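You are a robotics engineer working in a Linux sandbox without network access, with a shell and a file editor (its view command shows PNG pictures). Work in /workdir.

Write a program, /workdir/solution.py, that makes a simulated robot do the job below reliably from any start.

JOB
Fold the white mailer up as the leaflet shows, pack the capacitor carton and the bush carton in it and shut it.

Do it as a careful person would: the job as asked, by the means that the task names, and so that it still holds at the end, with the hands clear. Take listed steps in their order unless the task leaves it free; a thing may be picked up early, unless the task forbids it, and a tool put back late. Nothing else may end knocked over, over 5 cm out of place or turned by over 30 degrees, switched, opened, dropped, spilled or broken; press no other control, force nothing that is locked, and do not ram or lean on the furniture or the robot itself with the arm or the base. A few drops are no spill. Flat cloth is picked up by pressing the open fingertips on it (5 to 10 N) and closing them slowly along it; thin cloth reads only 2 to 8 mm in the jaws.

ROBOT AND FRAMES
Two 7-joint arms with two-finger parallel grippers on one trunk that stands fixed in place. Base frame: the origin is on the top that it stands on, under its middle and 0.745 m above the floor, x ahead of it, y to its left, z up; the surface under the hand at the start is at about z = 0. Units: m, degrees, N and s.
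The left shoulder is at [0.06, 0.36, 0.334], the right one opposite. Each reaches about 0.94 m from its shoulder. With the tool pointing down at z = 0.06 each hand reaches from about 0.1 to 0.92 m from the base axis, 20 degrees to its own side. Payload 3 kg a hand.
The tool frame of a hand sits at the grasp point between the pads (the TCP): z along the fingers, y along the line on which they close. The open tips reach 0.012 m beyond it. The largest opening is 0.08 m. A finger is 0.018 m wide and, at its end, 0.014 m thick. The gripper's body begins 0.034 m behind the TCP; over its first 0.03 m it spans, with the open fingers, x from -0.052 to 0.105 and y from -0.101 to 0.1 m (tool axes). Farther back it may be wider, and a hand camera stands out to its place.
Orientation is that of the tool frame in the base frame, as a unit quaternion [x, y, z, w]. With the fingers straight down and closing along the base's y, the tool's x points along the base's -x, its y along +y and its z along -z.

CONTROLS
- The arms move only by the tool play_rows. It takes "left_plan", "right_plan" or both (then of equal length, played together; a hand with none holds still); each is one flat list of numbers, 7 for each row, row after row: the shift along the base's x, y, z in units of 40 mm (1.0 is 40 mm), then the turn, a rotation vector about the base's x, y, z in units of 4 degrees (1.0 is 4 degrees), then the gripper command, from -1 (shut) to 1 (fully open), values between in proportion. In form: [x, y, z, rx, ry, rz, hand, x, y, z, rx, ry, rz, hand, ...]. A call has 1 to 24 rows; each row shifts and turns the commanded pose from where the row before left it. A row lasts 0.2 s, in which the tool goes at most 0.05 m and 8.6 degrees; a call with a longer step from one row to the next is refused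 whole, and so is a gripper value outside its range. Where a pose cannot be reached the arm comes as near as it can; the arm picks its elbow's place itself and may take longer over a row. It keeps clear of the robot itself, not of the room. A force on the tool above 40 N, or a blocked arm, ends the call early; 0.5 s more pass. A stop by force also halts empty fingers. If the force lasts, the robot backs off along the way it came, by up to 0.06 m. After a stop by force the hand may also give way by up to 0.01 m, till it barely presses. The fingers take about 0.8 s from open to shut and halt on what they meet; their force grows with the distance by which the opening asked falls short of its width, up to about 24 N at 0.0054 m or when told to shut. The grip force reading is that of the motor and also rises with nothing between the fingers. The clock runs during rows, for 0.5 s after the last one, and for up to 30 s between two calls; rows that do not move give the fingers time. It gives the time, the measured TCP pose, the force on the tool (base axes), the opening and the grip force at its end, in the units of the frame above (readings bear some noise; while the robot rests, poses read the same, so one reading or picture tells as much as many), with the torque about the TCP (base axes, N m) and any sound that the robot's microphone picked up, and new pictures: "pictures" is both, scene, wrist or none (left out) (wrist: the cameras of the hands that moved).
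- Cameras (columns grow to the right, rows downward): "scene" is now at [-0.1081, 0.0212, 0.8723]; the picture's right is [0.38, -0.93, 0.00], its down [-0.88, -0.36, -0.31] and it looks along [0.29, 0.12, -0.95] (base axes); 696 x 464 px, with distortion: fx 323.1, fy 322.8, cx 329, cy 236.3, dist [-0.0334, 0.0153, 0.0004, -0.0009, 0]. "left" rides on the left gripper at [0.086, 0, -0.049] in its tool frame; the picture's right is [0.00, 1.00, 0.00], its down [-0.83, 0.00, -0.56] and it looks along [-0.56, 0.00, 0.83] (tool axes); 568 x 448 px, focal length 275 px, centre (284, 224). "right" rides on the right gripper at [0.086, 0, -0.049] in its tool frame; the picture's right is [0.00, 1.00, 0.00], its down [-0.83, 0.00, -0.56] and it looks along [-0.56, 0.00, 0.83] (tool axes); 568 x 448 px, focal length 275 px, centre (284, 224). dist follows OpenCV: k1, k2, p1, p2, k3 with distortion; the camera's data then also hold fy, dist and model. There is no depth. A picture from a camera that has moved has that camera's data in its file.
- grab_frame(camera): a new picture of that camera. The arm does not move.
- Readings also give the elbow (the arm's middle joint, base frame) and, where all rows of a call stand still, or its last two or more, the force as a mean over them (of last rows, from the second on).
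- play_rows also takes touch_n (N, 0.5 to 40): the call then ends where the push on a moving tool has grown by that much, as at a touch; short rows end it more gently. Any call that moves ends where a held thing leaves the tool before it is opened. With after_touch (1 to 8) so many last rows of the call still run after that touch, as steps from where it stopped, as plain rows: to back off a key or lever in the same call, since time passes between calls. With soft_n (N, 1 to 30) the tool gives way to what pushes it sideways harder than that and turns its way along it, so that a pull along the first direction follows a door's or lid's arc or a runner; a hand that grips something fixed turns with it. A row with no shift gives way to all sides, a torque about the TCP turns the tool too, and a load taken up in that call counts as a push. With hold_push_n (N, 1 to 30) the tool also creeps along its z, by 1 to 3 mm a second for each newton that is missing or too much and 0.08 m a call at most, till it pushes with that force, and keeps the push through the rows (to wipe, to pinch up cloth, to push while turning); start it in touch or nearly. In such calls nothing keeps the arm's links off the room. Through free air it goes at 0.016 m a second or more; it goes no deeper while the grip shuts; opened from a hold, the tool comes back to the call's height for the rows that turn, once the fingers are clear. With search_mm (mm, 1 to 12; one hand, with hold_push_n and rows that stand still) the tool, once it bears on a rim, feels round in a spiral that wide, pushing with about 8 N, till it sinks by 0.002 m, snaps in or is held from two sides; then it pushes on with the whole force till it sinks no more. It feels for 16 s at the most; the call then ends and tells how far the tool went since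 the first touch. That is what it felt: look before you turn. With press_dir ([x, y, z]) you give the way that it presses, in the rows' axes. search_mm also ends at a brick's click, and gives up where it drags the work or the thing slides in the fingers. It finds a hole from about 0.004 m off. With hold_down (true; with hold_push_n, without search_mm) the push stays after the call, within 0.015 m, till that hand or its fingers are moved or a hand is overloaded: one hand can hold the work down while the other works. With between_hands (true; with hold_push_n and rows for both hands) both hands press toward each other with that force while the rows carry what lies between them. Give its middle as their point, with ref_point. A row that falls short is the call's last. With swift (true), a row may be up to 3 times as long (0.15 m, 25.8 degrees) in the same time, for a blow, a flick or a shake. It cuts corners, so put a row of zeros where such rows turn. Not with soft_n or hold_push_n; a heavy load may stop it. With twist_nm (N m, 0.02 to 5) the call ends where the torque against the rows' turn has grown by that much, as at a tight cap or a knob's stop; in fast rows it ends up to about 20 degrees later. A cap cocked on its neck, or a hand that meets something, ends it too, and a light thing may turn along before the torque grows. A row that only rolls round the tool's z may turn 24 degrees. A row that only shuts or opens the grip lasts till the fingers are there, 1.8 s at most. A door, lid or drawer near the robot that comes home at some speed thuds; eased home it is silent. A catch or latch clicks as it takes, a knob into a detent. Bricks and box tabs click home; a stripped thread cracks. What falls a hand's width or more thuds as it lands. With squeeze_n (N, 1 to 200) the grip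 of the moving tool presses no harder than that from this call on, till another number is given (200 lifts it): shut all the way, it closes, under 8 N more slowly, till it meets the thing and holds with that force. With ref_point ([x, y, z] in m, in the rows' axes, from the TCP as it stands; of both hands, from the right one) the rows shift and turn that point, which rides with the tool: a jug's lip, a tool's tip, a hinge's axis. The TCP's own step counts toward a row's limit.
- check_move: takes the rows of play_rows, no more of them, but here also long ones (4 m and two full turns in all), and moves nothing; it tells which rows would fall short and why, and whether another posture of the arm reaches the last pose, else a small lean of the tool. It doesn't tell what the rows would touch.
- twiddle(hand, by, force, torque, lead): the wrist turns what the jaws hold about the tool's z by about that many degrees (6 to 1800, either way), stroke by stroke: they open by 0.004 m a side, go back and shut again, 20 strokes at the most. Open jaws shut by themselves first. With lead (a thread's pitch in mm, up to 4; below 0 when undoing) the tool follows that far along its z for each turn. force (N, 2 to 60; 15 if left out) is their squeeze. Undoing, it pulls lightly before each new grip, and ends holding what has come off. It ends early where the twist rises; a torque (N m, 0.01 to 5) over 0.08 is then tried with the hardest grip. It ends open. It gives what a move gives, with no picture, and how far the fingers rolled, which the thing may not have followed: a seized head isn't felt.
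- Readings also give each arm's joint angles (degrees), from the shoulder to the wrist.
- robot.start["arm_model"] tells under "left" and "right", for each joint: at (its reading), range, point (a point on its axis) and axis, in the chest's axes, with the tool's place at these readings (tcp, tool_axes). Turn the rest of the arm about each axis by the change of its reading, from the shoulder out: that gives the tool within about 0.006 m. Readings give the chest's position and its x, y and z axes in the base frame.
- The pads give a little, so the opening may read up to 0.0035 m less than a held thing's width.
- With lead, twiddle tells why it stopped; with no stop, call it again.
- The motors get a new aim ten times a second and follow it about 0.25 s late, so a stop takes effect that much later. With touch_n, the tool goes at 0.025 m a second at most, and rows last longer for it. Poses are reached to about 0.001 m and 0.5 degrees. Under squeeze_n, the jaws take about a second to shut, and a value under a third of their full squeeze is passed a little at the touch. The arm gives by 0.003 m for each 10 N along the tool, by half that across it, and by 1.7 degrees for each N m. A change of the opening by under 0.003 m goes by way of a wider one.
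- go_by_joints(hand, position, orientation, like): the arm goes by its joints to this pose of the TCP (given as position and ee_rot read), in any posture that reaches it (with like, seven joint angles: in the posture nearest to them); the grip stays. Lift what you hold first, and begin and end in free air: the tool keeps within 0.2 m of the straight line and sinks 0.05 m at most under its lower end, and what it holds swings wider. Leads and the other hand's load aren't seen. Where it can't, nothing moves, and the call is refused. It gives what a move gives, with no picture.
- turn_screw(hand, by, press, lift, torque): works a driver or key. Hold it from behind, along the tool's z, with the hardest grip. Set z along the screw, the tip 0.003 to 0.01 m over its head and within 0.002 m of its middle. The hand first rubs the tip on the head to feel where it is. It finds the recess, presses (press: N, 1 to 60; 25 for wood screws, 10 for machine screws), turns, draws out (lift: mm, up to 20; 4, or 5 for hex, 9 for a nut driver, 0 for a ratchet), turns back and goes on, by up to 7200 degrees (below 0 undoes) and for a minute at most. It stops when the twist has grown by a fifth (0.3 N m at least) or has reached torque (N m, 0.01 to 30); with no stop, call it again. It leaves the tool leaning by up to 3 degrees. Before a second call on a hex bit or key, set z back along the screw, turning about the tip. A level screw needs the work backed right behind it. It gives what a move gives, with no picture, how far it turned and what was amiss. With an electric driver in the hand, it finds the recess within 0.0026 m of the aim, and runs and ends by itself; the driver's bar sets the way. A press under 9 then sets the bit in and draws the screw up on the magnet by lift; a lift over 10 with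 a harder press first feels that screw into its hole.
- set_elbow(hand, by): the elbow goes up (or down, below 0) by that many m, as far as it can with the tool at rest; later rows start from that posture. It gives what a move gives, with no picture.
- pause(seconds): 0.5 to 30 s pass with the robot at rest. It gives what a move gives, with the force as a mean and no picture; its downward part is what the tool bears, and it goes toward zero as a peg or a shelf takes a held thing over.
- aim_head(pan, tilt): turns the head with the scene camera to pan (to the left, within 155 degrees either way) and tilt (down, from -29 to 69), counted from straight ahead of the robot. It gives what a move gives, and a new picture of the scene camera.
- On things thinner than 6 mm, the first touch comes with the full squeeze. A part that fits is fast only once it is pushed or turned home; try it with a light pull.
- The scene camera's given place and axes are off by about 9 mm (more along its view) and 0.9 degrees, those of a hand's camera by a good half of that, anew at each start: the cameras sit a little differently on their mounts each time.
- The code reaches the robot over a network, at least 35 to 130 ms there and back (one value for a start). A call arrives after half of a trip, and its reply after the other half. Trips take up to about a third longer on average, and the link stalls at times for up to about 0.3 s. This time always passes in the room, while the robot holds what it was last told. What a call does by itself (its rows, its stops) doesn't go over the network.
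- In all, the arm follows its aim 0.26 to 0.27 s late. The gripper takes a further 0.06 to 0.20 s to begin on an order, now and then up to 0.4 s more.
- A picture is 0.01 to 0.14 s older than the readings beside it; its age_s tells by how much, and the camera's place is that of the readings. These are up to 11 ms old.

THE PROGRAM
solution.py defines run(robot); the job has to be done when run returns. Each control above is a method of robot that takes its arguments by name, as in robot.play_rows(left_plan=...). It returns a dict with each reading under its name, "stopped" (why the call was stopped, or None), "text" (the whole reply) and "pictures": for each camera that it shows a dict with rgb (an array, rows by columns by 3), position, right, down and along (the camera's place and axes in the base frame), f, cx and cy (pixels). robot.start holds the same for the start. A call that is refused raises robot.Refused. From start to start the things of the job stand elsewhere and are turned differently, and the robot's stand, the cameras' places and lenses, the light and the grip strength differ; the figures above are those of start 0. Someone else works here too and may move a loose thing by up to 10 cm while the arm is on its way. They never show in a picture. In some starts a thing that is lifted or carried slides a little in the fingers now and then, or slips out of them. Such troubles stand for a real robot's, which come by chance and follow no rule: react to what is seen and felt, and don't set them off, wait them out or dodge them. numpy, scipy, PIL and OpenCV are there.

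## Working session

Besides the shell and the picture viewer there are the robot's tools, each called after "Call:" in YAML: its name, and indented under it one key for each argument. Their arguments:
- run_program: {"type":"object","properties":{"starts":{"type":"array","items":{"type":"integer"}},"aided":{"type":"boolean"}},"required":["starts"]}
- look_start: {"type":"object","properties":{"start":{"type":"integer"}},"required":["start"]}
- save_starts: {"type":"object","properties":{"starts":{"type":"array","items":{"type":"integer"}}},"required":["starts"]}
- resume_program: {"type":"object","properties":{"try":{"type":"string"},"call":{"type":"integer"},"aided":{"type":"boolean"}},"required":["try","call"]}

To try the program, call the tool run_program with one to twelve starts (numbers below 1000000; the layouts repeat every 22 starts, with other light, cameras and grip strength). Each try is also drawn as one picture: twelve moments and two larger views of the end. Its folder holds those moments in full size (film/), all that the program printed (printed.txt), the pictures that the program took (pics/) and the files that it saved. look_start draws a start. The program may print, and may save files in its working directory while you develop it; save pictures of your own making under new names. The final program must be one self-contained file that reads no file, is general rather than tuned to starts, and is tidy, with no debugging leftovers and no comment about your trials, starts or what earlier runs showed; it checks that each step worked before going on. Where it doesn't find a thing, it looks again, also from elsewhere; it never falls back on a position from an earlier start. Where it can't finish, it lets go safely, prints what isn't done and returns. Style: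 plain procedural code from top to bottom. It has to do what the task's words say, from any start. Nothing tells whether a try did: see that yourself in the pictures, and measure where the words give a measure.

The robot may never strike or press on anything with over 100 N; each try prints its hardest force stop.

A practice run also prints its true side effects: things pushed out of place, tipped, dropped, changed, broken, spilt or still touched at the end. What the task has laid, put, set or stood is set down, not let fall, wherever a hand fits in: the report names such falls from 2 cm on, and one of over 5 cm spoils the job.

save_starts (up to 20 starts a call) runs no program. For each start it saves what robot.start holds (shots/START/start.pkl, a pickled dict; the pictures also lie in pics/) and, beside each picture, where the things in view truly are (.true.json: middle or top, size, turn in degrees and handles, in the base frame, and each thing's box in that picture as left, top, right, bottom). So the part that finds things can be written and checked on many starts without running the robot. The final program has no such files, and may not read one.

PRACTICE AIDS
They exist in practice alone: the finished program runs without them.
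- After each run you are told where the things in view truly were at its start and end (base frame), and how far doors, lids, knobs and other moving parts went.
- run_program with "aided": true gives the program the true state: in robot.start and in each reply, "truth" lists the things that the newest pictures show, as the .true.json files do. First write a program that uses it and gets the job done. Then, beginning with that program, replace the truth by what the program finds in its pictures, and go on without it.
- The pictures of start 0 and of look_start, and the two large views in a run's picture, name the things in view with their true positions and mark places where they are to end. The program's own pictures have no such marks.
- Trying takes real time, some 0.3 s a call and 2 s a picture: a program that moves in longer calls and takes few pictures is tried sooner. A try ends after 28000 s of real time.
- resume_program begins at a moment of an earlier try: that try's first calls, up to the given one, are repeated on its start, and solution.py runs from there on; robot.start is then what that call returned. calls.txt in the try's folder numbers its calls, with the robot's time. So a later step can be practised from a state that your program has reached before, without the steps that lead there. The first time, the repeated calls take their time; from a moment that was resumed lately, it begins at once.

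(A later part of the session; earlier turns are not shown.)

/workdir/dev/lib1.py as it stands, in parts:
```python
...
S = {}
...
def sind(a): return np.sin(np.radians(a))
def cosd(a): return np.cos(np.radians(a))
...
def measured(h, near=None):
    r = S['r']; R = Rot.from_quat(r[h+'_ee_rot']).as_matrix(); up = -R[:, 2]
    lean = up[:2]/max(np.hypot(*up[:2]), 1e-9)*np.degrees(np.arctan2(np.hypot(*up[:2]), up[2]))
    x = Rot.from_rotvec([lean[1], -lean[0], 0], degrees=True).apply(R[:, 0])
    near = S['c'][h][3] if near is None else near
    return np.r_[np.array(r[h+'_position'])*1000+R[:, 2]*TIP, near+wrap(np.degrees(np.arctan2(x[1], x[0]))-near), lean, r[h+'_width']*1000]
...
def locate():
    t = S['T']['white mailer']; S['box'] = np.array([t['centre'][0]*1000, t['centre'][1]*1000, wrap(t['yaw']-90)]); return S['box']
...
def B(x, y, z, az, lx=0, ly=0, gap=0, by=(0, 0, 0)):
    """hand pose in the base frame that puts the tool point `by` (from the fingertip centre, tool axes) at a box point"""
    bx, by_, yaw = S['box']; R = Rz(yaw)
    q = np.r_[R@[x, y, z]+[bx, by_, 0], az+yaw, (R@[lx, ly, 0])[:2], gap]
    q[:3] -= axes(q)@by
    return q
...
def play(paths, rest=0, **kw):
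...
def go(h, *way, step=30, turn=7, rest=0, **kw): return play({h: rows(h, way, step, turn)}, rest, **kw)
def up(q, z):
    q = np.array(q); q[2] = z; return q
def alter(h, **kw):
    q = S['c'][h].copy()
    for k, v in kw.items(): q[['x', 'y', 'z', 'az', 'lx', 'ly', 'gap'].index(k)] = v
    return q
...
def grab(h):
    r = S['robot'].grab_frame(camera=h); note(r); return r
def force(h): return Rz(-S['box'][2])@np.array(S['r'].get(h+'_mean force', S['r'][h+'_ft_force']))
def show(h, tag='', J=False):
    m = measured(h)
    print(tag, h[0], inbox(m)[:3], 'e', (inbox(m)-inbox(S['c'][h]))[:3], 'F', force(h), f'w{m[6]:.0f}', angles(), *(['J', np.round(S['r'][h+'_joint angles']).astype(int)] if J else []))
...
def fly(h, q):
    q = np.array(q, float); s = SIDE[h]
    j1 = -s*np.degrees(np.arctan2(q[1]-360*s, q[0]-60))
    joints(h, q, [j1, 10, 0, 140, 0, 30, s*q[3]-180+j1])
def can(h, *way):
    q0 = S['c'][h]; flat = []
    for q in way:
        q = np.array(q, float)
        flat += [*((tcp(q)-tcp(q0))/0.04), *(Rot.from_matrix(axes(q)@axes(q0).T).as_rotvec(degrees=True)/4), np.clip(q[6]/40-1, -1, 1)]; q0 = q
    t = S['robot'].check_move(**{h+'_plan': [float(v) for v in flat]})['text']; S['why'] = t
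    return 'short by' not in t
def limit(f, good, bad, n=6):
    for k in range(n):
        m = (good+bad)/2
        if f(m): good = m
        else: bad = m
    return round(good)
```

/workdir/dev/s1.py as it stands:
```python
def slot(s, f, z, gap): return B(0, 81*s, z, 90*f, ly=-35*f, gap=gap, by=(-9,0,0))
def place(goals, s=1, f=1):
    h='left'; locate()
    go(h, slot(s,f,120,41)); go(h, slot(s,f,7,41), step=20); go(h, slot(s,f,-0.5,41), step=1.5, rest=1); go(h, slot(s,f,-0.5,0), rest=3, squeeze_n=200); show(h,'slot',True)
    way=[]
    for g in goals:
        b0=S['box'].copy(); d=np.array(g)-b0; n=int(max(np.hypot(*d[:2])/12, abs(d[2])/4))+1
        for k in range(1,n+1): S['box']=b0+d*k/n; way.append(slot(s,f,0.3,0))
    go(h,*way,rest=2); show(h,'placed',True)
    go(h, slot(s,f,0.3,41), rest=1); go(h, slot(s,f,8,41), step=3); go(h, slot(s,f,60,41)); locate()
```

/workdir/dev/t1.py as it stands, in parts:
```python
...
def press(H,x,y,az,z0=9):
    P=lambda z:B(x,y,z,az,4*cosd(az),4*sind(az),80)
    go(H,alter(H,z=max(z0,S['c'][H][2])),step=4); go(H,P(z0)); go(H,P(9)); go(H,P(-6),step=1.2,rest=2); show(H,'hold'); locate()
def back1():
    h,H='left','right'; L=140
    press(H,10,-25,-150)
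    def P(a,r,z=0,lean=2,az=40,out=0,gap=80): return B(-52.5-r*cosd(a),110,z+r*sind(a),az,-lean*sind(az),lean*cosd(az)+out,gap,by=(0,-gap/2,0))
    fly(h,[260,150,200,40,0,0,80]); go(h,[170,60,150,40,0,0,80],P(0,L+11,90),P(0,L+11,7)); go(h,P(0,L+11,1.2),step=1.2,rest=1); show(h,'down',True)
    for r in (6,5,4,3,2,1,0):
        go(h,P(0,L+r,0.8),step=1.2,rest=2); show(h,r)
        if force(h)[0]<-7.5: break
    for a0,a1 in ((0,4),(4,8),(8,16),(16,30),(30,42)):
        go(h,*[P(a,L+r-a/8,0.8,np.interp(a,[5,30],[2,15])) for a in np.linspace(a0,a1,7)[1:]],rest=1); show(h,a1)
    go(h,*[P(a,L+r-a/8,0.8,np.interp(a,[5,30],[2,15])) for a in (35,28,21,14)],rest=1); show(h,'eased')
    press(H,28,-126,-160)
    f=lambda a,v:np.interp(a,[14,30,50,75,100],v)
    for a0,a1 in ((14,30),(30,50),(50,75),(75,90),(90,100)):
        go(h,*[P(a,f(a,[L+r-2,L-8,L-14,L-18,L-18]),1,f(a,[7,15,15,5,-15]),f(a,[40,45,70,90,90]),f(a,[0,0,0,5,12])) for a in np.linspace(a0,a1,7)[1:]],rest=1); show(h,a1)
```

Call:
resume_program:
  try: "056_start0"
  call: 38
  aided: true

```text
start 0: the program ran to its end; ended at 117 s after 10 calls; force stops 0; side effects: none; picture: runs/061_start0/film.png
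truly, at the start (base frame, m): white mailer middle [0.19, -0.055, 0.002], turned 111.0 degrees; capacitor carton middle [0.035, 0.228, 0.009], turned -47.0 degrees; white mailer inside top [0.187, -0.057, 0.003], turned 111.0 degrees; bush carton middle [0.17, 0.215, 0.009], turned -129.0 degrees; mailer leaflet middle [0.495, -0.199, 0.133], turned -80.0 degrees; yellow t-shirt middle [0.311, 0.308, 0.032], its own corners (two of the hem, then the upper outer ends) [[0.29, 0.365, 0.001], [0.337, 0.315, 0.001], [0.301, 0.202, 0.004], [0.275, 0.28, 0.001]], the middle of its top edge [0.278, 0.293, 0.059], 18% lying open; switch base leaflet middle [0.579, 0.662, 0.468], turned -90.0 degrees; green shorts middle [0.601, 0.264, 0.031], its own corners (two of the hem, then the upper outer ends) [[0.638, 0.233, 0.001], [0.675, 0.33, 0.002], [0.484, 0.33, 0.002], [0.559, 0.211, 0.002]], the middle of its top edge [0.5, 0.178, 0.001], 22% lying open; white mailer left front ear middle [0.304, -0.127, 0.002], turned to -0.0 degrees (shut 90.0, open 0.0); white mailer front wall middle [0.267, -0.026, 0.002], turned to 0.0 degrees (shut 90.0, open 0.0); white mailer right front ear middle [0.227, 0.075, 0.002], turned to -0.0 degrees (shut 90.0, open 0.0); white mailer left outer wall middle [0.233, -0.165, 0.002], turned to -0.0 degrees (shut 90.0, open 0.0); white mailer left wall top middle [0.245, -0.196, 0.002], turned to 0.0 degrees (shut 90.0, open 0.0); white mailer left inner wall middle [0.256, -0.226, 0.002], turned to 0.0 degrees (shut 90.0, open 0.0)
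truly, at the end (base frame, m): white mailer middle [0.296, -0.111, 0.002], turned 90.0 degrees; capacitor carton middle [0.035, 0.228, 0.009], turned -47.0 degrees; white mailer inside top [0.292, -0.111, 0.003], turned 90.0 degrees; bush carton middle [0.17, 0.215, 0.009], turned -129.0 degrees; white mailer right lid wing middle [0.133, -0.012, 0.002], turned to -0.1 degrees (shut 90.0, open 0.0); white mailer front wall middle [0.36, -0.11, 0.028], turned to 66.8 degrees (shut 90.0, open 0.0); white mailer lid middle [0.133, -0.111, 0.002], turned to -0.2 degrees (shut 90.0, open 0.0); white mailer right outer wall middle [0.296, 0.007, 0.002], turned to 0.0 degrees (shut 90.0, open 0.0); white mailer right front ear middle [0.359, -0.003, 0.027], turned to 0.1 degrees (shut 90.0, open 0.0); white mailer right back ear middle [0.215, -0.003, 0.002], turned to 0.2 degrees (shut 90.0, open 0.0); white mailer back wall middle [0.214, -0.111, 0.002], turned to -0.0 degrees (shut 90.0, open 0.0); white mailer tuck flap middle [0.057, -0.111, 0.002], turned to 0.2 degrees (shut 90.0, open 0.0); white mailer right wall top middle [0.296, 0.04, 0.002], turned to 0.0 degrees (shut 90.0, open 0.0); white mailer left front ear middle [0.36, -0.218, 0.027], turned to 0.1 degrees (shut 90.0, open 0.0); white mailer left outer wall middle [0.296, -0.229, 0.002], turned to 0.0 degrees (shut 90.0, open 0.0); white mailer right inner wall middle [0.296, 0.073, 0.002], turned to -0.0 degrees (shut 90.0, open 0.0)
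truly, parts that move: white mailer left front ear turns from 90 (shut) to 0 (open) degrees: -0 at the start, -0 to 0.1 on the way, 0.1 at the end; white mailer front wall turns from 90 (shut) to 0 (open) degrees: 0 at the start, 0 to 66.8 on the way, 66.8 at the end; white mailer right front ear turns from 90 (shut) to 0 (open) degrees: -0 at the start, -0 to 0.1 on the way, 0.1 at the end; white mailer left outer wall turns from 90 (shut) to 0 (open) degrees: -0 at the start, -0 to -0 on the way, 0 at the end; white mailer left wall top turns from 90 (shut) to 0 (open) degrees: 0 at the start, -0.3 to 0 on the way, -0.3 at the end; white mailer left inner wall turns from 90 (shut) to 0 (open) degrees: 0 at the start, 0 to 0.3 on the way, 0.2 at the end; white mailer left back ear turns from 90 (shut) to 0 (open) degrees: 0.1 at the start, 0.1 to 0.1 on the way, 0.1 at the end; white mailer back wall turns from 90 (shut) to 0 (open) degrees: -0 at the start, -0 to -0 on the way, -0 at the end
   resync right [ 0.2  0.9 -9.3]
True every row is in reach
False right hand would fall short: row 2 (row 2: the arm would meet the other arm; short by 0.057 m and 0.0 degrees; no clear posture reaches the last pose from here; it does with the tool turned by [0.0, 30.0, 0.0] degrees about the base axes)
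got r [13.5 29.4 12.5] e [-1.5 -0.6  0.5] F [-0.7 -0.5  0.1] w80 F=67 |+ |- @[ 296. -111.    2.] 0 tilt 0 J [ 50  18  -1 158   4   4  15]
   !! ['left hand out of reach, approached as far as the arm can: row 4 (row 4: the arm would meet the other arm; short by 0.008 m and 1.0 degrees)']
ABORT at [129.1 -30.4  23.4  39.9  -3.2   4.   80. ] l [-166.9   80.6   23.4] e [-18.3   0.6 -54.9] F [-0.5  0.  -0.1] w80 F=67 |+ |- @[ 296. -111.    2.] 0 tilt 0 J [ 78  18  -4 156 -29   2 -36]
```

```bash
cd /workdir; cat dev/lib1.py dev/s1.py dev/s2.py dev/t1.py > solution.py; cat >> solution.py <<'E'
def main():
    h,H='left','right'; L=140
    go(H,B(28,-126,25,-160,gap=80)); go(H,B(28,-126,15,-160,gap=80))
    def P(a,r,z=0,lean=2,az=40,out=0,gap=80): return B(-52.5-r*cosd(a),110,z+r*sind(a),az,-lean*sind(az),lean*cosd(az)+out,gap,by=(0,-gap/2,0))
    go(h,P(0,L+11,90)); go(h,P(0,L+4,5))
    for az in (-180,-150,-125):
      for y in (-60,-30,0):
        go(H,B(15 if az<-130 else 0,y,8 if az<-130 else 14,az,gap=80))
        print(az,y,[limit(lambda a:can(h,*[P(b,L,5,b/3,z,gap=g) for b in np.linspace(0,a,4)]),0,96,5) for z,g in ((40,80),(40,20),(55,50))])
E
```

```text
(no output)
```

Call:
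resume_program:
  try: "056_start0"
  call: 38
  aided: true

```text
start 0: the program ran to its end; ended at 123 s after 149 calls; force stops 0; side effects: spares mailer right dust is still touched; picture: runs/062_start0/film.png
truly, at the start (base frame, m): white mailer middle [0.19, -0.055, 0.002], turned 111.0 degrees; capacitor carton middle [0.035, 0.228, 0.009], turned -47.0 degrees; white mailer inside top [0.187, -0.057, 0.003], turned 111.0 degrees; bush carton middle [0.17, 0.215, 0.009], turned -129.0 degrees; mailer leaflet middle [0.495, -0.199, 0.133], turned -80.0 degrees; yellow t-shirt middle [0.311, 0.308, 0.032], its own corners (two of the hem, then the upper outer ends) [[0.29, 0.365, 0.001], [0.337, 0.315, 0.001], [0.301, 0.202, 0.004], [0.275, 0.28, 0.001]], the middle of its top edge [0.278, 0.293, 0.059], 18% lying open; switch base leaflet middle [0.579, 0.662, 0.468], turned -90.0 degrees; green shorts middle [0.601, 0.264, 0.031], its own corners (two of the hem, then the upper outer ends) [[0.638, 0.233, 0.001], [0.675, 0.33, 0.002], [0.484, 0.33, 0.002], [0.559, 0.211, 0.002]], the middle of its top edge [0.5, 0.178, 0.001], 22% lying open; white mailer left front ear middle [0.304, -0.127, 0.002], turned to -0.0 degrees (shut 90.0, open 0.0); white mailer front wall middle [0.267, -0.026, 0.002], turned to 0.0 degrees (shut 90.0, open 0.0); white mailer right front ear middle [0.227, 0.075, 0.002], turned to -0.0 degrees (shut 90.0, open 0.0); white mailer left outer wall middle [0.233, -0.165, 0.002], turned to -0.0 degrees (shut 90.0, open 0.0); white mailer left wall top middle [0.245, -0.196, 0.002], turned to 0.0 degrees (shut 90.0, open 0.0); white mailer left inner wall middle [0.256, -0.226, 0.002], turned to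 0.0 degrees (shut 90.0, open 0.0)
truly, at the end (base frame, m): white mailer middle [0.296, -0.11, 0.002], turned 90.0 degrees; capacitor carton middle [0.035, 0.228, 0.009], turned -47.0 degrees; white mailer inside top [0.292, -0.11, 0.003], turned 90.0 degrees; bush carton middle [0.17, 0.215, 0.009], turned -129.0 degrees; white mailer right lid wing middle [0.133, -0.012, 0.002], turned to -0.1 degrees (shut 90.0, open 0.0); white mailer front wall middle [0.36, -0.11, 0.028], turned to 66.3 degrees (shut 90.0, open 0.0); white mailer lid middle [0.134, -0.111, 0.002], turned to -0.2 degrees (shut 90.0, open 0.0); white mailer back wall middle [0.214, -0.11, 0.002], turned to -0.1 degrees (shut 90.0, open 0.0); white mailer right back ear middle [0.215, -0.003, 0.002], turned to 0.2 degrees (shut 90.0, open 0.0); white mailer tuck flap middle [0.057, -0.111, 0.002], turned to 0.2 degrees (shut 90.0, open 0.0); white mailer right outer wall middle [0.296, 0.008, 0.002], turned to 0.0 degrees (shut 90.0, open 0.0); white mailer left outer wall middle [0.297, -0.228, 0.002], turned to 0.0 degrees (shut 90.0, open 0.0); white mailer right front ear middle [0.359, -0.002, 0.027], turned to 0.1 degrees (shut 90.0, open 0.0); white mailer left front ear middle [0.36, -0.218, 0.027], turned to 0.1 degrees (shut 90.0, open 0.0); white mailer left back ear middle [0.216, -0.218, 0.002], turned to 0.1 degrees (shut 90.0, open 0.0); white mailer right wall top middle [0.296, 0.041, 0.002], turned to 0.0 degrees (shut 90.0, open 0.0)
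truly, parts that move: white mailer left front ear turns from 90 (shut) to 0 (open) degrees: -0 at the start, -0 to 0.1 on the way, 0.1 at the end; white mailer front wall turns from 90 (shut) to 0 (open) degrees: 0 at the start, 0 to 66.8 on the way, 66.3 at the end; white mailer right front ear turns from 90 (shut) to 0 (open) degrees: -0 at the start, -0 to 0.1 on the way, 0.1 at the end; white mailer left outer wall turns from 90 (shut) to 0 (open) degrees: -0 at the start, -0 to -0 on the way, 0 at the end; white mailer left wall top turns from 90 (shut) to 0 (open) degrees: 0 at the start, -0.3 to 0 on the way, -0.3 at the end; white mailer left inner wall turns from 90 (shut) to 0 (open) degrees: 0 at the start, 0 to 0.3 on the way, 0.2 at the end; white mailer left back ear turns from 90 (shut) to 0 (open) degrees: 0.1 at the start, 0.1 to 0.1 on the way, 0.1 at the end; white mailer back wall turns from 90 (shut) to 0 (open) degrees: -0 at the start, -0.1 to -0 on the way, -0.1 at the end
   resync right [ 0.2  0.9 -9.3]
-180 -60 [15, 81, 93]
-180 -30 [9, 27, 15]
-180 0 [0, 12, 9]
-150 -60 [33, 93, 93]
-150 -30 [12, 42, 27]
-150 0 [6, 21, 12]
-125 -60 [93, 93, 93]
-125 -30 [21, 93, 93]
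-125 0 [12, 33, 18]
```

```bash
cd /workdir; sed -i 's/press(H,10,-25,-150)/press(H,6,-62,-140)/; s/(16,30),(30,42)/(16,28),(28,38)/' dev/t1.py
python3 - <<'E'
s=open('/workdir/dev/t1.py').read()
s=s.replace("    press(H,6,-62,-140)\n","    go(H,B(10,-30,10,-170,gap=80),B(20,-115,10,-160,gap=80))\n").replace("show(h,'down',True)\n","show(h,'down',True)\n    press(H,6,-62,-140)\n")
open('/workdir/dev/t1.py','w').write(s)
E
cat dev/lib1.py dev/s1.py dev/s2.py dev/t1.py > solution.py; cat >> solution.py <<'E'
def main():
    back1()
E
```

```text
(no output)
```

Call:
resume_program:
  try: "056_start0"
  call: 35
  aided: true

```text
start 0: the program ran to its end; ended at 144 s after 27 calls; force stops 0; side effects: spares mailer is still touched; spares mailer left side is still touched; spares mailer left inner is still touched; picture: runs/063_start0/film.png
truly, at the start (base frame, m): white mailer middle [0.19, -0.055, 0.002], turned 111.0 degrees; capacitor carton middle [0.035, 0.228, 0.009], turned -47.0 degrees; white mailer inside top [0.187, -0.057, 0.003], turned 111.0 degrees; bush carton middle [0.17, 0.215, 0.009], turned -129.0 degrees; mailer leaflet middle [0.495, -0.199, 0.133], turned -80.0 degrees; yellow t-shirt middle [0.311, 0.308, 0.032], its own corners (two of the hem, then the upper outer ends) [[0.29, 0.365, 0.001], [0.337, 0.315, 0.001], [0.301, 0.202, 0.004], [0.275, 0.28, 0.001]], the middle of its top edge [0.278, 0.293, 0.059], 18% lying open; switch base leaflet middle [0.579, 0.662, 0.468], turned -90.0 degrees; green shorts middle [0.601, 0.264, 0.031], its own corners (two of the hem, then the upper outer ends) [[0.638, 0.233, 0.001], [0.675, 0.33, 0.002], [0.484, 0.33, 0.002], [0.559, 0.211, 0.002]], the middle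 of its top edge [0.5, 0.178, 0.001], 22% lying open; white mailer left front ear middle [0.304, -0.127, 0.002], turned to -0.0 degrees (shut 90.0, open 0.0); white mailer front wall middle [0.267, -0.026, 0.002], turned to 0.0 degrees (shut 90.0, open 0.0); white mailer right front ear middle [0.227, 0.075, 0.002], turned to -0.0 degrees (shut 90.0, open 0.0); white mailer left outer wall middle [0.233, -0.165, 0.002], turned to -0.0 degrees (shut 90.0, open 0.0); white mailer left wall top middle [0.245, -0.196, 0.002], turned to 0.0 degrees (shut 90.0, open 0.0); white mailer left inner wall middle [0.256, -0.226, 0.002], turned to 0.0 degrees (shut 90.0, open 0.0)
truly, at the end (base frame, m): white mailer middle [0.298, -0.11, 0.002], turned 90.0 degrees; capacitor carton middle [0.035, 0.228, 0.009], turned -47.0 degrees; white mailer inside top [0.294, -0.11, 0.003], turned 90.0 degrees; bush carton middle [0.17, 0.215, 0.009], turned -129.0 degrees; white mailer left outer wall middle [0.297, -0.228, 0.002], turned to 0.0 degrees (shut 90.0, open 0.0); white mailer left wall top middle [0.297, -0.261, 0.002], turned to -0.2 degrees (shut 90.0, open 0.0); white mailer left front ear middle [0.361, -0.218, 0.027], turned to 0.1 degrees (shut 90.0, open 0.0); white mailer left inner wall middle [0.297, -0.293, 0.002], turned to 0.2 degrees (shut 90.0, open 0.0); white mailer left back ear middle [0.217, -0.218, 0.002], turned to 0.1 degrees (shut 90.0, open 0.0); white mailer right front ear middle [0.362, -0.002, 0.027], turned to 0.1 degrees (shut 90.0, open 0.0); white mailer right outer wall middle [0.298, 0.008, 0.002], turned to -0.0 degrees (shut 90.0, open 0.0); white mailer right wall top middle [0.299, 0.041, 0.002], turned to 0.0 degrees (shut 90.0,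 open 0.0); white mailer front wall middle [0.362, -0.11, 0.028], turned to 66.8 degrees (shut 90.0, open 0.0); white mailer right inner wall middle [0.299, 0.073, 0.002], turned to -0.0 degrees (shut 90.0, open 0.0); white mailer right back ear middle [0.218, -0.002, 0.002], turned to 0.2 degrees (shut 90.0, open 0.0); white mailer back wall middle [0.216, -0.11, 0.002], turned to 0.3 degrees (shut 90.0, open 0.0)
truly, parts that move: white mailer left front ear turns from 90 (shut) to 0 (open) degrees: -0 at the start, -0 to 0.1 on the way, 0.1 at the end; white mailer front wall turns from 90 (shut) to 0 (open) degrees: 0 at the start, 0 to 66.8 on the way, 66.8 at the end; white mailer right front ear turns from 90 (shut) to 0 (open) degrees: -0 at the start, -0 to 0.1 on the way, 0.1 at the end; white mailer left outer wall turns from 90 (shut) to 0 (open) degrees: -0 at the start, -0 to -0 on the way, 0 at the end; white mailer left wall top turns from 90 (shut) to 0 (open) degrees: 0 at the start, -0.2 to 0.1 on the way, -0.2 at the end; white mailer left inner wall turns from 90 (shut) to 0 (open) degrees: 0 at the start, 0 to 0.2 on the way, 0.2 at the end; white mailer back wall turns from 90 (shut) to 0 (open) degrees: -0.2 at the start, -0.2 to 4.2 on the way, 0.3 at the end; white mailer right outer wall turns from 90 (shut) to 0 (open) degrees: 0 at the start, 0 to 0 on the way, -0 at the end
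down l [-176.7   79.5    2.9] e [1.1 0.1 0.3] F [-0.7  0.  -1. ] w80 F=67 |+ |- @[ 296. -111.    2.] 0 tilt 0 J [ 71  22   3 153 -33   4 -32]
hold r [  6.6 -62.2   2.9] e [ 0.6 -0.2  8.9] F [-2.1 -6.5 25. ] w80 F=67 |+ |- @[ 296. -111.    2.] 0 tilt 0
6 l [-173.6   79.7    1.7] e [-0.8  0.3 -0.5] F [-3.3  1.1  0.2] w80 F=67 |+ |- @[ 296. -111.    2.] 0 tilt 0
5 l [-173.4   79.7    1.6] e [-1.6  0.3 -0.6] F [-3.6  1.2  1. ] w80 F=67 |+ |- @[ 296. -111.    2.] 0 tilt 0
4 l [-172.3   80.     1.7] e [-1.5  0.6 -0.5] F [-8.1  2.9  4.8] w80 F=67 |+ |- @[ 297. -111.    2.] 0 tilt 0
4 l [-171.6   80.5   11.6] e [-1.6  1.1 -0.6] F [-4.6  3.5 -0.2] w80 F=67 B=2 lid=2 |+ |- @[ 297. -111.    2.] 0 tilt 0
8 l [-169.9   80.4   22. ] e [-1.4  1.  -1.2] F [-4.9  4.3 -0.7] w80 F=67 B=4 lid=4 |+ |- @[ 298. -111.    2.] 0 tilt 0
16 l [-163.3   79.2   44.6] e [ 0.2 -0.4 -0.7] F [-0.2 -1.   0. ] w80 F=67 |+ |- @[ 298. -110.    2.] 0 tilt 0
28 l [-152.3   80.9   76. ] e [-0.7  0.6 -0.4] F [ 0.8 -0.1 -0.1] w80 F=67 |+ |- @[ 298. -110.    2.] 0 tilt 0
38 l [-138.    81.    95.9] e [-0.6  0.6 -1. ] F [ 0.1 -0.1 -0.2] w80 F=67 |+ |- @[ 298. -110.    2.] 0 tilt 0
eased l [-165.3   79.3   40.4] e [-0.3 -0.3  0.5] F [-0.6  0.1 -0.8] w80 F=67 |+ |- @[ 298. -110.    2.] 0 tilt 0
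hold r [  27.4 -125.6    3.2] e [-0.6  0.4  9.2] F [-4.1 -2.4 29. ] w80 F=67 |+ |- @[ 298. -110.    2.] 0 tilt 0
30 l [-139.8   83.1   77.9] e [-0.3  0.4  0.6] F [ 0.1 -0.5  0.1] w80 F=67 |+ |- @[ 298. -110.    2.] 0 tilt 0
50 l [-99.5  97.5 106.6] e [-2.3  0.7 -1.3] F [-0.4  0.5 -0.7] w80 F=67 |+ |- @[ 298. -110.    2.] 0 tilt 0
75 l [-43.9 110.1 121.4] e [ 0.3 -0.  -0.9] F [-0.4  0.4  0. ] w80 F=67 |+ |- @[ 298. -110.    2.] 0 tilt 0
90 l [-13.1 109.8 117.4] e [-0.3  0.2 -0.8] F [ 0.1 -0.7 -0.3] w80 F=67 |+ |- @[ 298. -110.    2.] 0 tilt 0
100 l [  7.  108.4 111.1] e [-0.3 -0.5  0.2] F [-0.5 -0.6 -0.2] w80 F=67 |+ |- @[ 298. -110.    2.] 0 tilt 0
```

```bash
cd /workdir
cat runs/056_start0/calls.txt | awk '{printf "%s:%s:%s ", $1,$2,substr($4,1,2)}' | cut -c250-360
python3 - <<'E'
s=open('dev/t1.py').read()
s=s[:s.index("def back1")]
s+='''def flip(dx=78,dy=-22):
    h,H='left','right'; y=8
    P=lambda z,x=-66:B(x,y,z,-180,4,gap=80)
    go(H,alter(H,z=S['c'][H][2]+15),step=4); go(H,P(9)); go(H,P(-6),step=1.2,rest=2); show(H,'hold',True); locate()
    def Q(a,r,d=0): return B(-52.5+r*cosd(a),y,1.7+r*sind(a)-d,0,np.interp(a,[5,58],[0,22]),-4,0,by=(-9,0,0))
    go(h,Q(0,130,-20),Q(0,125,-4)); go(h,Q(0,110),step=4); go(h,Q(0,102),step=1.2,rest=1); show(h,'push',True)
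    for a0,a1 in ((0,10),(10,25),(25,45),(45,58)):
        go(h,*[Q(a,np.interp(a,[20,58],[102,106])) for a in np.linspace(a0,a1,7)[1:]],rest=1); show(h,a1)
    go(H,P(5.5),step=2,rest=1); show(H,'loose')
    b0=S['box'].copy(); L=[];R=[]
    for k in range(1,13): S['box']=b0+np.array([dx,dy,0])*k/12; L.append(Q(58,106)); R.append(P(5.5))
    play({h:L,H:R},1); show(h,'moved'); print(force(H))
    go(h,Q(45,106),Q(30,106),Q(20,125),step=10); show(h,'eased'); go(h,up(Q(20,125),160))
    go(H,P(5.5,-20),step=4); show(H,'rocked'); grab('scene')
'''
open('dev/t1.py','w').write(s)
E
cat dev/lib1.py dev/s1.py dev/s2.py dev/t1.py > solution.py; cat >> solution.py <<'E'
def main():
    S['c']['right']=B(-37,28,-6,-180,4,gap=80); S['c']['right'][:2]=measured('right')[:2]
    flip()
E
```

```text
 25:50.4:pl 26:51.8:pl 27:53.1:pl 28:54.3:pl 29:79.8:pa 30:82.6:pl 31:84.7:pl 32:86.1:pl 33:87.2:pl 34:89.2:pl 
```

Call:
resume_program:
  try: "056_start0"
  call: 30
  aided: true

```text
start 0: the program ran to its end; ended at 102 s after 11 calls; force stops 1, the hardest at 40 N; side effects: spares mailer is still touched; spares mailer front is still touched; spares mailer back is still touched; picture: runs/064_start0/film.png
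truly, at the start (base frame, m): white mailer middle [0.19, -0.055, 0.002], turned 111.0 degrees; capacitor carton middle [0.035, 0.228, 0.009], turned -47.0 degrees; white mailer inside top [0.187, -0.057, 0.003], turned 111.0 degrees; bush carton middle [0.17, 0.215, 0.009], turned -129.0 degrees; mailer leaflet middle [0.495, -0.199, 0.133], turned -80.0 degrees; yellow t-shirt middle [0.311, 0.308, 0.032], its own corners (two of the hem, then the upper outer ends) [[0.29, 0.365, 0.001], [0.337, 0.315, 0.001], [0.301, 0.202, 0.004], [0.275, 0.28, 0.001]], the middle of its top edge [0.278, 0.293, 0.059], 18% lying open; switch base leaflet middle [0.579, 0.662, 0.468], turned -90.0 degrees; green shorts middle [0.601, 0.264, 0.031], its own corners (two of the hem, then the upper outer ends) [[0.638, 0.233, 0.001], [0.675, 0.33, 0.002], [0.484, 0.33, 0.002], [0.559, 0.211, 0.002]], the middle of its top edge [0.5, 0.178, 0.001], 22% lying open; white mailer left front ear middle [0.304, -0.127, 0.002], turned to -0.0 degrees (shut 90.0, open 0.0); white mailer front wall middle [0.267, -0.026, 0.002], turned to 0.0 degrees (shut 90.0, open 0.0); white mailer right front ear middle [0.227, 0.075, 0.002], turned to -0.0 degrees (shut 90.0, open 0.0); white mailer left outer wall middle [0.233, -0.165, 0.002], turned to -0.0 degrees (shut 90.0, open 0.0); white mailer left wall top middle [0.245, -0.196, 0.002], turned to 0.0 degrees (shut 90.0, open 0.0); white mailer left inner wall middle [0.256, -0.226, 0.002], turned to 0.0 degrees (shut 90.0, open 0.0)
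truly, at the end (base frame, m): white mailer middle [0.176, -0.11, 0.037], turned 90.0 degrees; capacitor carton middle [0.035, 0.228, 0.009], turned -47.0 degrees; bush carton middle [0.17, 0.215, 0.009], turned -129.0 degrees; white mailer front wall middle [0.201, -0.111, 0.096], turned to 79.8 degrees (shut 90.0, open 0.0); white mailer back wall middle [0.106, -0.11, 0.002], turned to 39.0 degrees (shut 90.0, open 0.0); white mailer right back ear middle [0.109, -0.002, 0.002], turned to 0.2 degrees (shut 90.0, open 0.0); white mailer lid middle [0.026, -0.109, 0.002], turned to 1.3 degrees (shut 90.0, open 0.0); white mailer right front ear middle [0.203, -0.003, 0.095], turned to 0.3 degrees (shut 90.0, open 0.0); white mailer right outer wall middle [0.177, 0.008, 0.037], turned to 0.5 degrees (shut 90.0, open 0.0); white mailer left lid wing middle [0.025, -0.208, 0.002], turned to 0.1 degrees (shut 90.0, open 0.0); white mailer right wall top middle [0.177, 0.04, 0.037], turned to 0.0 degrees (shut 90.0, open 0.0); white mailer tuck flap middle [-0.051, -0.109, 0.002], turned to -0.0 degrees (shut 90.0, open 0.0); white mailer right inner wall middle [0.177, 0.073, 0.037], turned to 0.0 degrees (shut 90.0, open 0.0); white mailer left inner wall middle [0.174, -0.293, 0.037], turned to -0.0 degrees (shut 90.0, open 0.0); mailer leaflet middle [0.495, -0.199, 0.133], turned -80.0 degrees; yellow t-shirt middle [0.311, 0.308, 0.032], its own corners (two of the hem, then the upper outer ends) [[0.29, 0.365, 0.001], [0.337, 0.315, 0.001], [0.301, 0.202, 0.004], [0.275, 0.28, 0.001]], the middle of its top edge [0.278, 0.293, 0.059], 18% lying open
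truly, parts that move: white mailer left front ear turns from 90 (shut) to 0 (open) degrees: -0 at the start, -0 to 0.3 on the way, 0.3 at the end; white mailer front wall turns from 90 (shut) to 0 (open) degrees: 0 at the start, 0 to 128 on the way, 79.8 at the end; white mailer right front ear turns from 90 (shut) to 0 (open) degrees: -0 at the start, -0 to 0.3 on the way, 0.3 at the end; white mailer left outer wall turns from 90 (shut) to 0 (open) degrees: -0 at the start, -0 to 2.6 on the way, 0.5 at the end; white mailer left wall top turns from 90 (shut) to 0 (open) degrees: 0 at the start, 0 to 0 on the way, -0 at the end; white mailer left inner wall turns from 90 (shut) to 0 (open) degrees: 0 at the start, 0 to 0 on the way, -0 at the end; white mailer right outer wall turns from 90 (shut) to 0 (open) degrees: -0 at the start, -0 to 2.6 on the way, 0.5 at the end; white mailer right wall top turns from 90 (shut) to 0 (open) degrees: 0 at the start, 0 to 0 on the way, 0 at the end
   resync right [-0.6 -3.3  0.1]
hold r [-66.5   8.8   3.1] e [-0.5  0.8  9.1] F [ -8.  -11.2  33.3] w80 F=76 |+ |- @[ 194. -111.    2.] 0 tilt 0 J [ 53  17  26 173  27  -9  51]
push l [62.2  8.4  2.1] e [3.7 0.4 0.4] F [6.8 0.8 1.7] w0 F=102 |+ |- @[ 194. -111.    2.] 0 tilt 0 J [ 17  44  45 127 -59  38 -73]
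10 l [60.1  8.4 20.2] e [3.1 0.4 1.1] F [ 8.7  1.8 -0.6] w0 F=90 B=10 |+ o=2 |- o=2 @[ 193. -111.   11.] 0 tilt 10
25 l [51.6  8.9 44. ] e [2.3 0.8 0.3] F [ 6.  -0.7  0.9] w0 F=81 B=25 |+ o=3 |- o=3 @[ 189. -111.   23.] 0 tilt 25
45 l [30.5  8.7 72.7] e [ 0.4  0.6 -0.4] F [ 1.4  0.8 -1.2] w0 F=79 B=44 |+ o=3 |- o=3 @[ 178. -110.   38.] 0 tilt 44
   !! ['left hand out of reach, approached as far as the arm can: row 4 (row 4: the arm would meet the other arm; short by 0.003 m and 1.0 degrees)', 'stopped in row 5 (right hand): the force on the tool passed its limit at 40 N (the readings are from after the stop); the commanded pose is now the measured one']
ABORT at [ 217.7 -103.    82.5    0.    18.8   -3.9    0. ] l [23.7  8.  82.5] e [11.7 -0.1 -5.7] F [ 1.7 -0.9 -0.1] w0 F=80 B=39 lid=1 |+ |- @[ 176. -110.   37.] 0 tilt 40 J [  0  46  64 129 -36  48 -90]
```

```bash
cd /workdir; python3 - <<'E'
s=open('dev/t1.py').read()
s=s[:s.index("def flip")]
s+='''def press(H,x,y,az,z0=9,z=-5):
    P=lambda z:B(x,y,z,az,4*cosd(az),4*sind(az),80)
    go(H,alter(H,z=max(z0,S['c'][H][2])),step=4); go(H,P(z0)); go(H,P(9)); go(H,P(z),step=1.2,rest=2); show(H,'hold',True); locate()
def flip(dx=84,dy=-15):
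    h,H='left','right'; y=20
    P=lambda z,x=-66:B(x,y,z,-180,4,gap=80)
    go(H,alter(H,z=S['c'][H][2]+15),step=4); go(H,P(9)); go(H,P(-4),step=1.2,rest=2); show(H,'hold',True); locate()
    def Q(a,r,d=0): return B(-52.5+r*cosd(a),y,1.7+r*sind(a)-d,0,np.interp(a,[10,47],[0,24]),-4,0,by=(-9,0,0))
    go(h,Q(0,130,-20),Q(0,125,-4)); go(h,Q(0,110),step=4); go(h,Q(0,102),step=1.2,rest=1); show(h,'push',True)
    go(h,*[Q(a,np.interp(a,[20,47],[102,105])) for a in np.linspace(0,47,20)[1:]],rest=1); show(h,47)
    go(H,P(5.5),step=2,rest=1); show(H,'loose')
    b0=S['box'].copy(); L=[];R=[]
    for k in range(1,13): S['box']=b0+np.array([dx,dy,0])*k/12; L.append(Q(47,105)); R.append(P(5.5))
    play({h:L,H:R},1); show(h,'moved'); print(force(H))
    go(h,Q(35,106),Q(25,106),Q(25,106)+[8,0,0,0,0,0,0],step=10); show(h,'eased'); go(h,alter(h,z=170),[330,120,200,20,0,0,80])
    go(H,P(5.5,-10),step=4); show(H,'rocked'); locate()
def back():
    h,H='left','right'; L=140
    press(H,28,-126,-160)
    def P(a,r,d=0,lean=2,az=40,out=0,gap=80): return B(-52.5-r*cosd(a),110,1.5-d+r*sind(a),az,-lean*sind(az),lean*cosd(az)+out,gap,by=(0,-gap/2,0))
    fly(h,[260,120,200,45,0,0,80]); go(h,[170,40,160,45,0,0,80],P(15,L+14,-60,az=45),P(15,L+14,10,az=45)); show(h,'down',True)
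    f=lambda a,v:np.interp(a,[15,30,50,75,100],v)
    for a0,a1 in ((15,30),(30,50),(50,75),(75,90),(90,100)):
        go(h,*[P(a,f(a,[L-2,L-4,L-8,L-12,L-12]),f(a,[10,10,8,6,6]),f(a,[4,15,15,5,-15]),f(a,[45,50,70,90,90]),f(a,[0,0,0,5,12])) for a in np.linspace(a0,a1,7)],step=10,rest=1); show(h,a1)
'''
open('dev/t1.py','w').write(s)
E
cat dev/lib1.py dev/s1.py dev/s2.py dev/t1.py > solution.py; cat >> solution.py <<'E'
def main():
    S['c']['right']=B(-37,28,-6,-180,4,gap=80)
    flip(); back(); grab('scene')
E
```

```text
(no output)
```

Call:
resume_program:
  try: "056_start0"
  call: 30
  aided: true

```text
start 0: the program ran to its end; ended at 127 s after 19 calls; force stops 1, the hardest at 40 N; side effects: spares mailer left inner is still touched; picture: runs/065_start0/film.png
truly, at the start (base frame, m): white mailer middle [0.19, -0.055, 0.002], turned 111.0 degrees; capacitor carton middle [0.035, 0.228, 0.009], turned -47.0 degrees; white mailer inside top [0.187, -0.057, 0.003], turned 111.0 degrees; bush carton middle [0.17, 0.215, 0.009], turned -129.0 degrees; mailer leaflet middle [0.495, -0.199, 0.133], turned -80.0 degrees; yellow t-shirt middle [0.311, 0.308, 0.032], its own corners (two of the hem, then the upper outer ends) [[0.29, 0.365, 0.001], [0.337, 0.315, 0.001], [0.301, 0.202, 0.004], [0.275, 0.28, 0.001]], the middle of its top edge [0.278, 0.293, 0.059], 18% lying open; switch base leaflet middle [0.579, 0.662, 0.468], turned -90.0 degrees; green shorts middle [0.601, 0.264, 0.031], its own corners (two of the hem, then the upper outer ends) [[0.638, 0.233, 0.001], [0.675, 0.33, 0.002], [0.484, 0.33, 0.002], [0.559, 0.211, 0.002]], the middle of its top edge [0.5, 0.178, 0.001], 22% lying open; white mailer left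 front ear middle [0.304, -0.127, 0.002], turned to -0.0 degrees (shut 90.0, open 0.0); white mailer front wall middle [0.267, -0.026, 0.002], turned to 0.0 degrees (shut 90.0, open 0.0); white mailer right front ear middle [0.227, 0.075, 0.002], turned to -0.0 degrees (shut 90.0, open 0.0); white mailer left outer wall middle [0.233, -0.165, 0.002], turned to -0.0 degrees (shut 90.0, open 0.0); white mailer left wall top middle [0.245, -0.196, 0.002], turned to 0.0 degrees (shut 90.0, open 0.0); white mailer left inner wall middle [0.256, -0.226, 0.002], turned to 0.0 degrees (shut 90.0, open 0.0)
truly, at the end (base frame, m): white mailer middle [0.277, -0.129, 0.002], turned 89.0 degrees; capacitor carton middle [0.035, 0.228, 0.009], turned -47.0 degrees; white mailer inside top [0.273, -0.129, 0.003], turned 89.0 degrees; bush carton middle [0.17, 0.215, 0.009], turned -129.0 degrees; white mailer left outer wall middle [0.274, -0.247, 0.002], turned to 0.0 degrees (shut 90.0, open 0.0); white mailer left front ear middle [0.335, -0.238, 0.028], turned to 0.7 degrees (shut 90.0, open 0.0); white mailer left wall top middle [0.273, -0.28, 0.002], turned to -0.1 degrees (shut 90.0, open 0.0); white mailer left inner wall middle [0.272, -0.312, 0.002], turned to 0.1 degrees (shut 90.0, open 0.0); white mailer lid middle [0.119, -0.125, 0.033], turned to -0.3 degrees (shut 90.0, open 0.0); white mailer tuck flap middle [0.046, -0.123, 0.055], turned to 0.0 degrees (shut 90.0, open 0.0); white mailer left back ear middle [0.195, -0.235, 0.01], turned to 0.1 degrees (shut 90.0, open 0.0); white mailer front wall middle [0.338, -0.131, 0.029], turned to 72.4 degrees (shut 90.0, open 0.0); white mailer back wall middle [0.196, -0.127, 0.01], turned to 16.7 degrees (shut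 90.0, open 0.0); white mailer left lid wing middle [0.116, -0.223, 0.033], turned to 0.2 degrees (shut 90.0, open 0.0); white mailer right outer wall middle [0.28, -0.011, 0.002], turned to 0.3 degrees (shut 90.0, open 0.0); white mailer right inner wall middle [0.282, 0.054, 0.002], turned to -0.0 degrees (shut 90.0, open 0.0)
truly, parts that move: white mailer left front ear turns from 90 (shut) to 0 (open) degrees: -0 at the start, -0 to 0.7 on the way, 0.7 at the end; white mailer front wall turns from 90 (shut) to 0 (open) degrees: 0 at the start, 0 to 101.7 on the way, 72.4 at the end; white mailer right front ear turns from 90 (shut) to 0 (open) degrees: -0 at the start, -0 to 0.9 on the way, 0.8 at the end; white mailer left outer wall turns from 90 (shut) to 0 (open) degrees: -0 at the start, -0 to -0 on the way, 0 at the end; white mailer left wall top turns from 90 (shut) to 0 (open) degrees: 0 at the start, -0.1 to 0 on the way, -0.1 at the end; white mailer left inner wall turns from 90 (shut) to 0 (open) degrees: 0 at the start, 0 to 0.3 on the way, 0.1 at the end; white mailer back wall turns from 90 (shut) to 0 (open) degrees: 0 at the start, 0 to 47.4 on the way, 16.7 at the end; white mailer right back ear turns from 90 (shut) to 0 (open) degrees: 0.2 at the start, 0.2 to 0.2 on the way, 0.2 at the end
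   resync right [-2.5 -3.4  0.2]
hold r [-65.8  21.1   3.2] e [0.2 1.1 7.2] F [-5.9 -7.2 24.6] w80 F=76 |+ |- @[ 194. -111.    2.] 0 tilt 0 J [ 56  17  23 171  27  -7  52]
   resync left [1.6 3.1 0.5]
push l [62.9 17.5  1.4] e [ 4.4 -2.5 -0.3] F [11.3  3.   0.2] w0 F=102 |+ |- @[ 194. -111.    2.] 0 tilt 0 J [ 16  43  45 128 -59  38 -72]
47 l [26.6 19.3 75.4] e [-0.7 -0.9  0.6] F [ 2.1  1.5 -2.1] w0 F=75 B=47 |+ fe=1 o=2 |- @[ 177. -110.   40.] 0 tilt 48
loose r [-64.6  23.3   5.3] e [ 1.4  3.3 -0.2] F [-2.2 -0.4  2. ] w80 F=73 B=45 lid=2 |+ fe=1 o=1 |- @[ 176. -110.   42.] 0 tilt 47
moved l [26.6 19.4 75.6] e [-0.7 -0.8  0.8] F [ 2.4 -0.6  1.1] w0 F=73 B=43 lid=3 |+ fe=1 |- @[ 259. -125.   42.] 0 tilt 46
[-2.9 -0.2  0.5]
eased l [58.4 19.4 46.3] e [-2.  -0.6  1.3] F [-0.8 -1.3  1.2] w0 F=72 B=20 |+ fe=1 |- @[ 270. -126.   20.] 0 tilt 20
   resync left [-0.3 -3.1 -2.5]
rocked r [-8.7 23.   4.6] e [ 1.3  3.  -0.9] F [0.5 0.5 0.4] w80 F=72 B=18 |+ fe=1 |- @[ 276. -126.    3.] 0 tilt 1
   resync right [-0.4  3.4 -1.5]
   !! ['stopped in row 9 (right hand): the force on the tool passed its limit at 40 N (the readings are from after the stop); the commanded pose is now the measured one']
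hold r [  30.  -126.7    3.6] e [0. 0. 0.] F [0.9 0.1 1.1] w80 F=72 B=17 |+ fe=1 |- @[ 277. -129.    2.] -1 tilt 0 J [  1  21  31 173  37 -19 -26]
   !! ["left hand out of reach, approached as far as the arm can: row 13 (row 13: the arm would meet the robot's body; short by 0.014 m and 0.0 degrees)"]
ABORT at [106.4 -44.8  48.5  43.9  -1.4   1.4  80.1] l [-172.    81.2   48.5] e [ 0.9 -0.5 15.8] F [-0.5 -0.4 -0.3] w80 F=72 B=17 |+ |- @[ 277. -129.    2.] -1 tilt 0 J [ 68  14  12 154 -20  12 -37]
```

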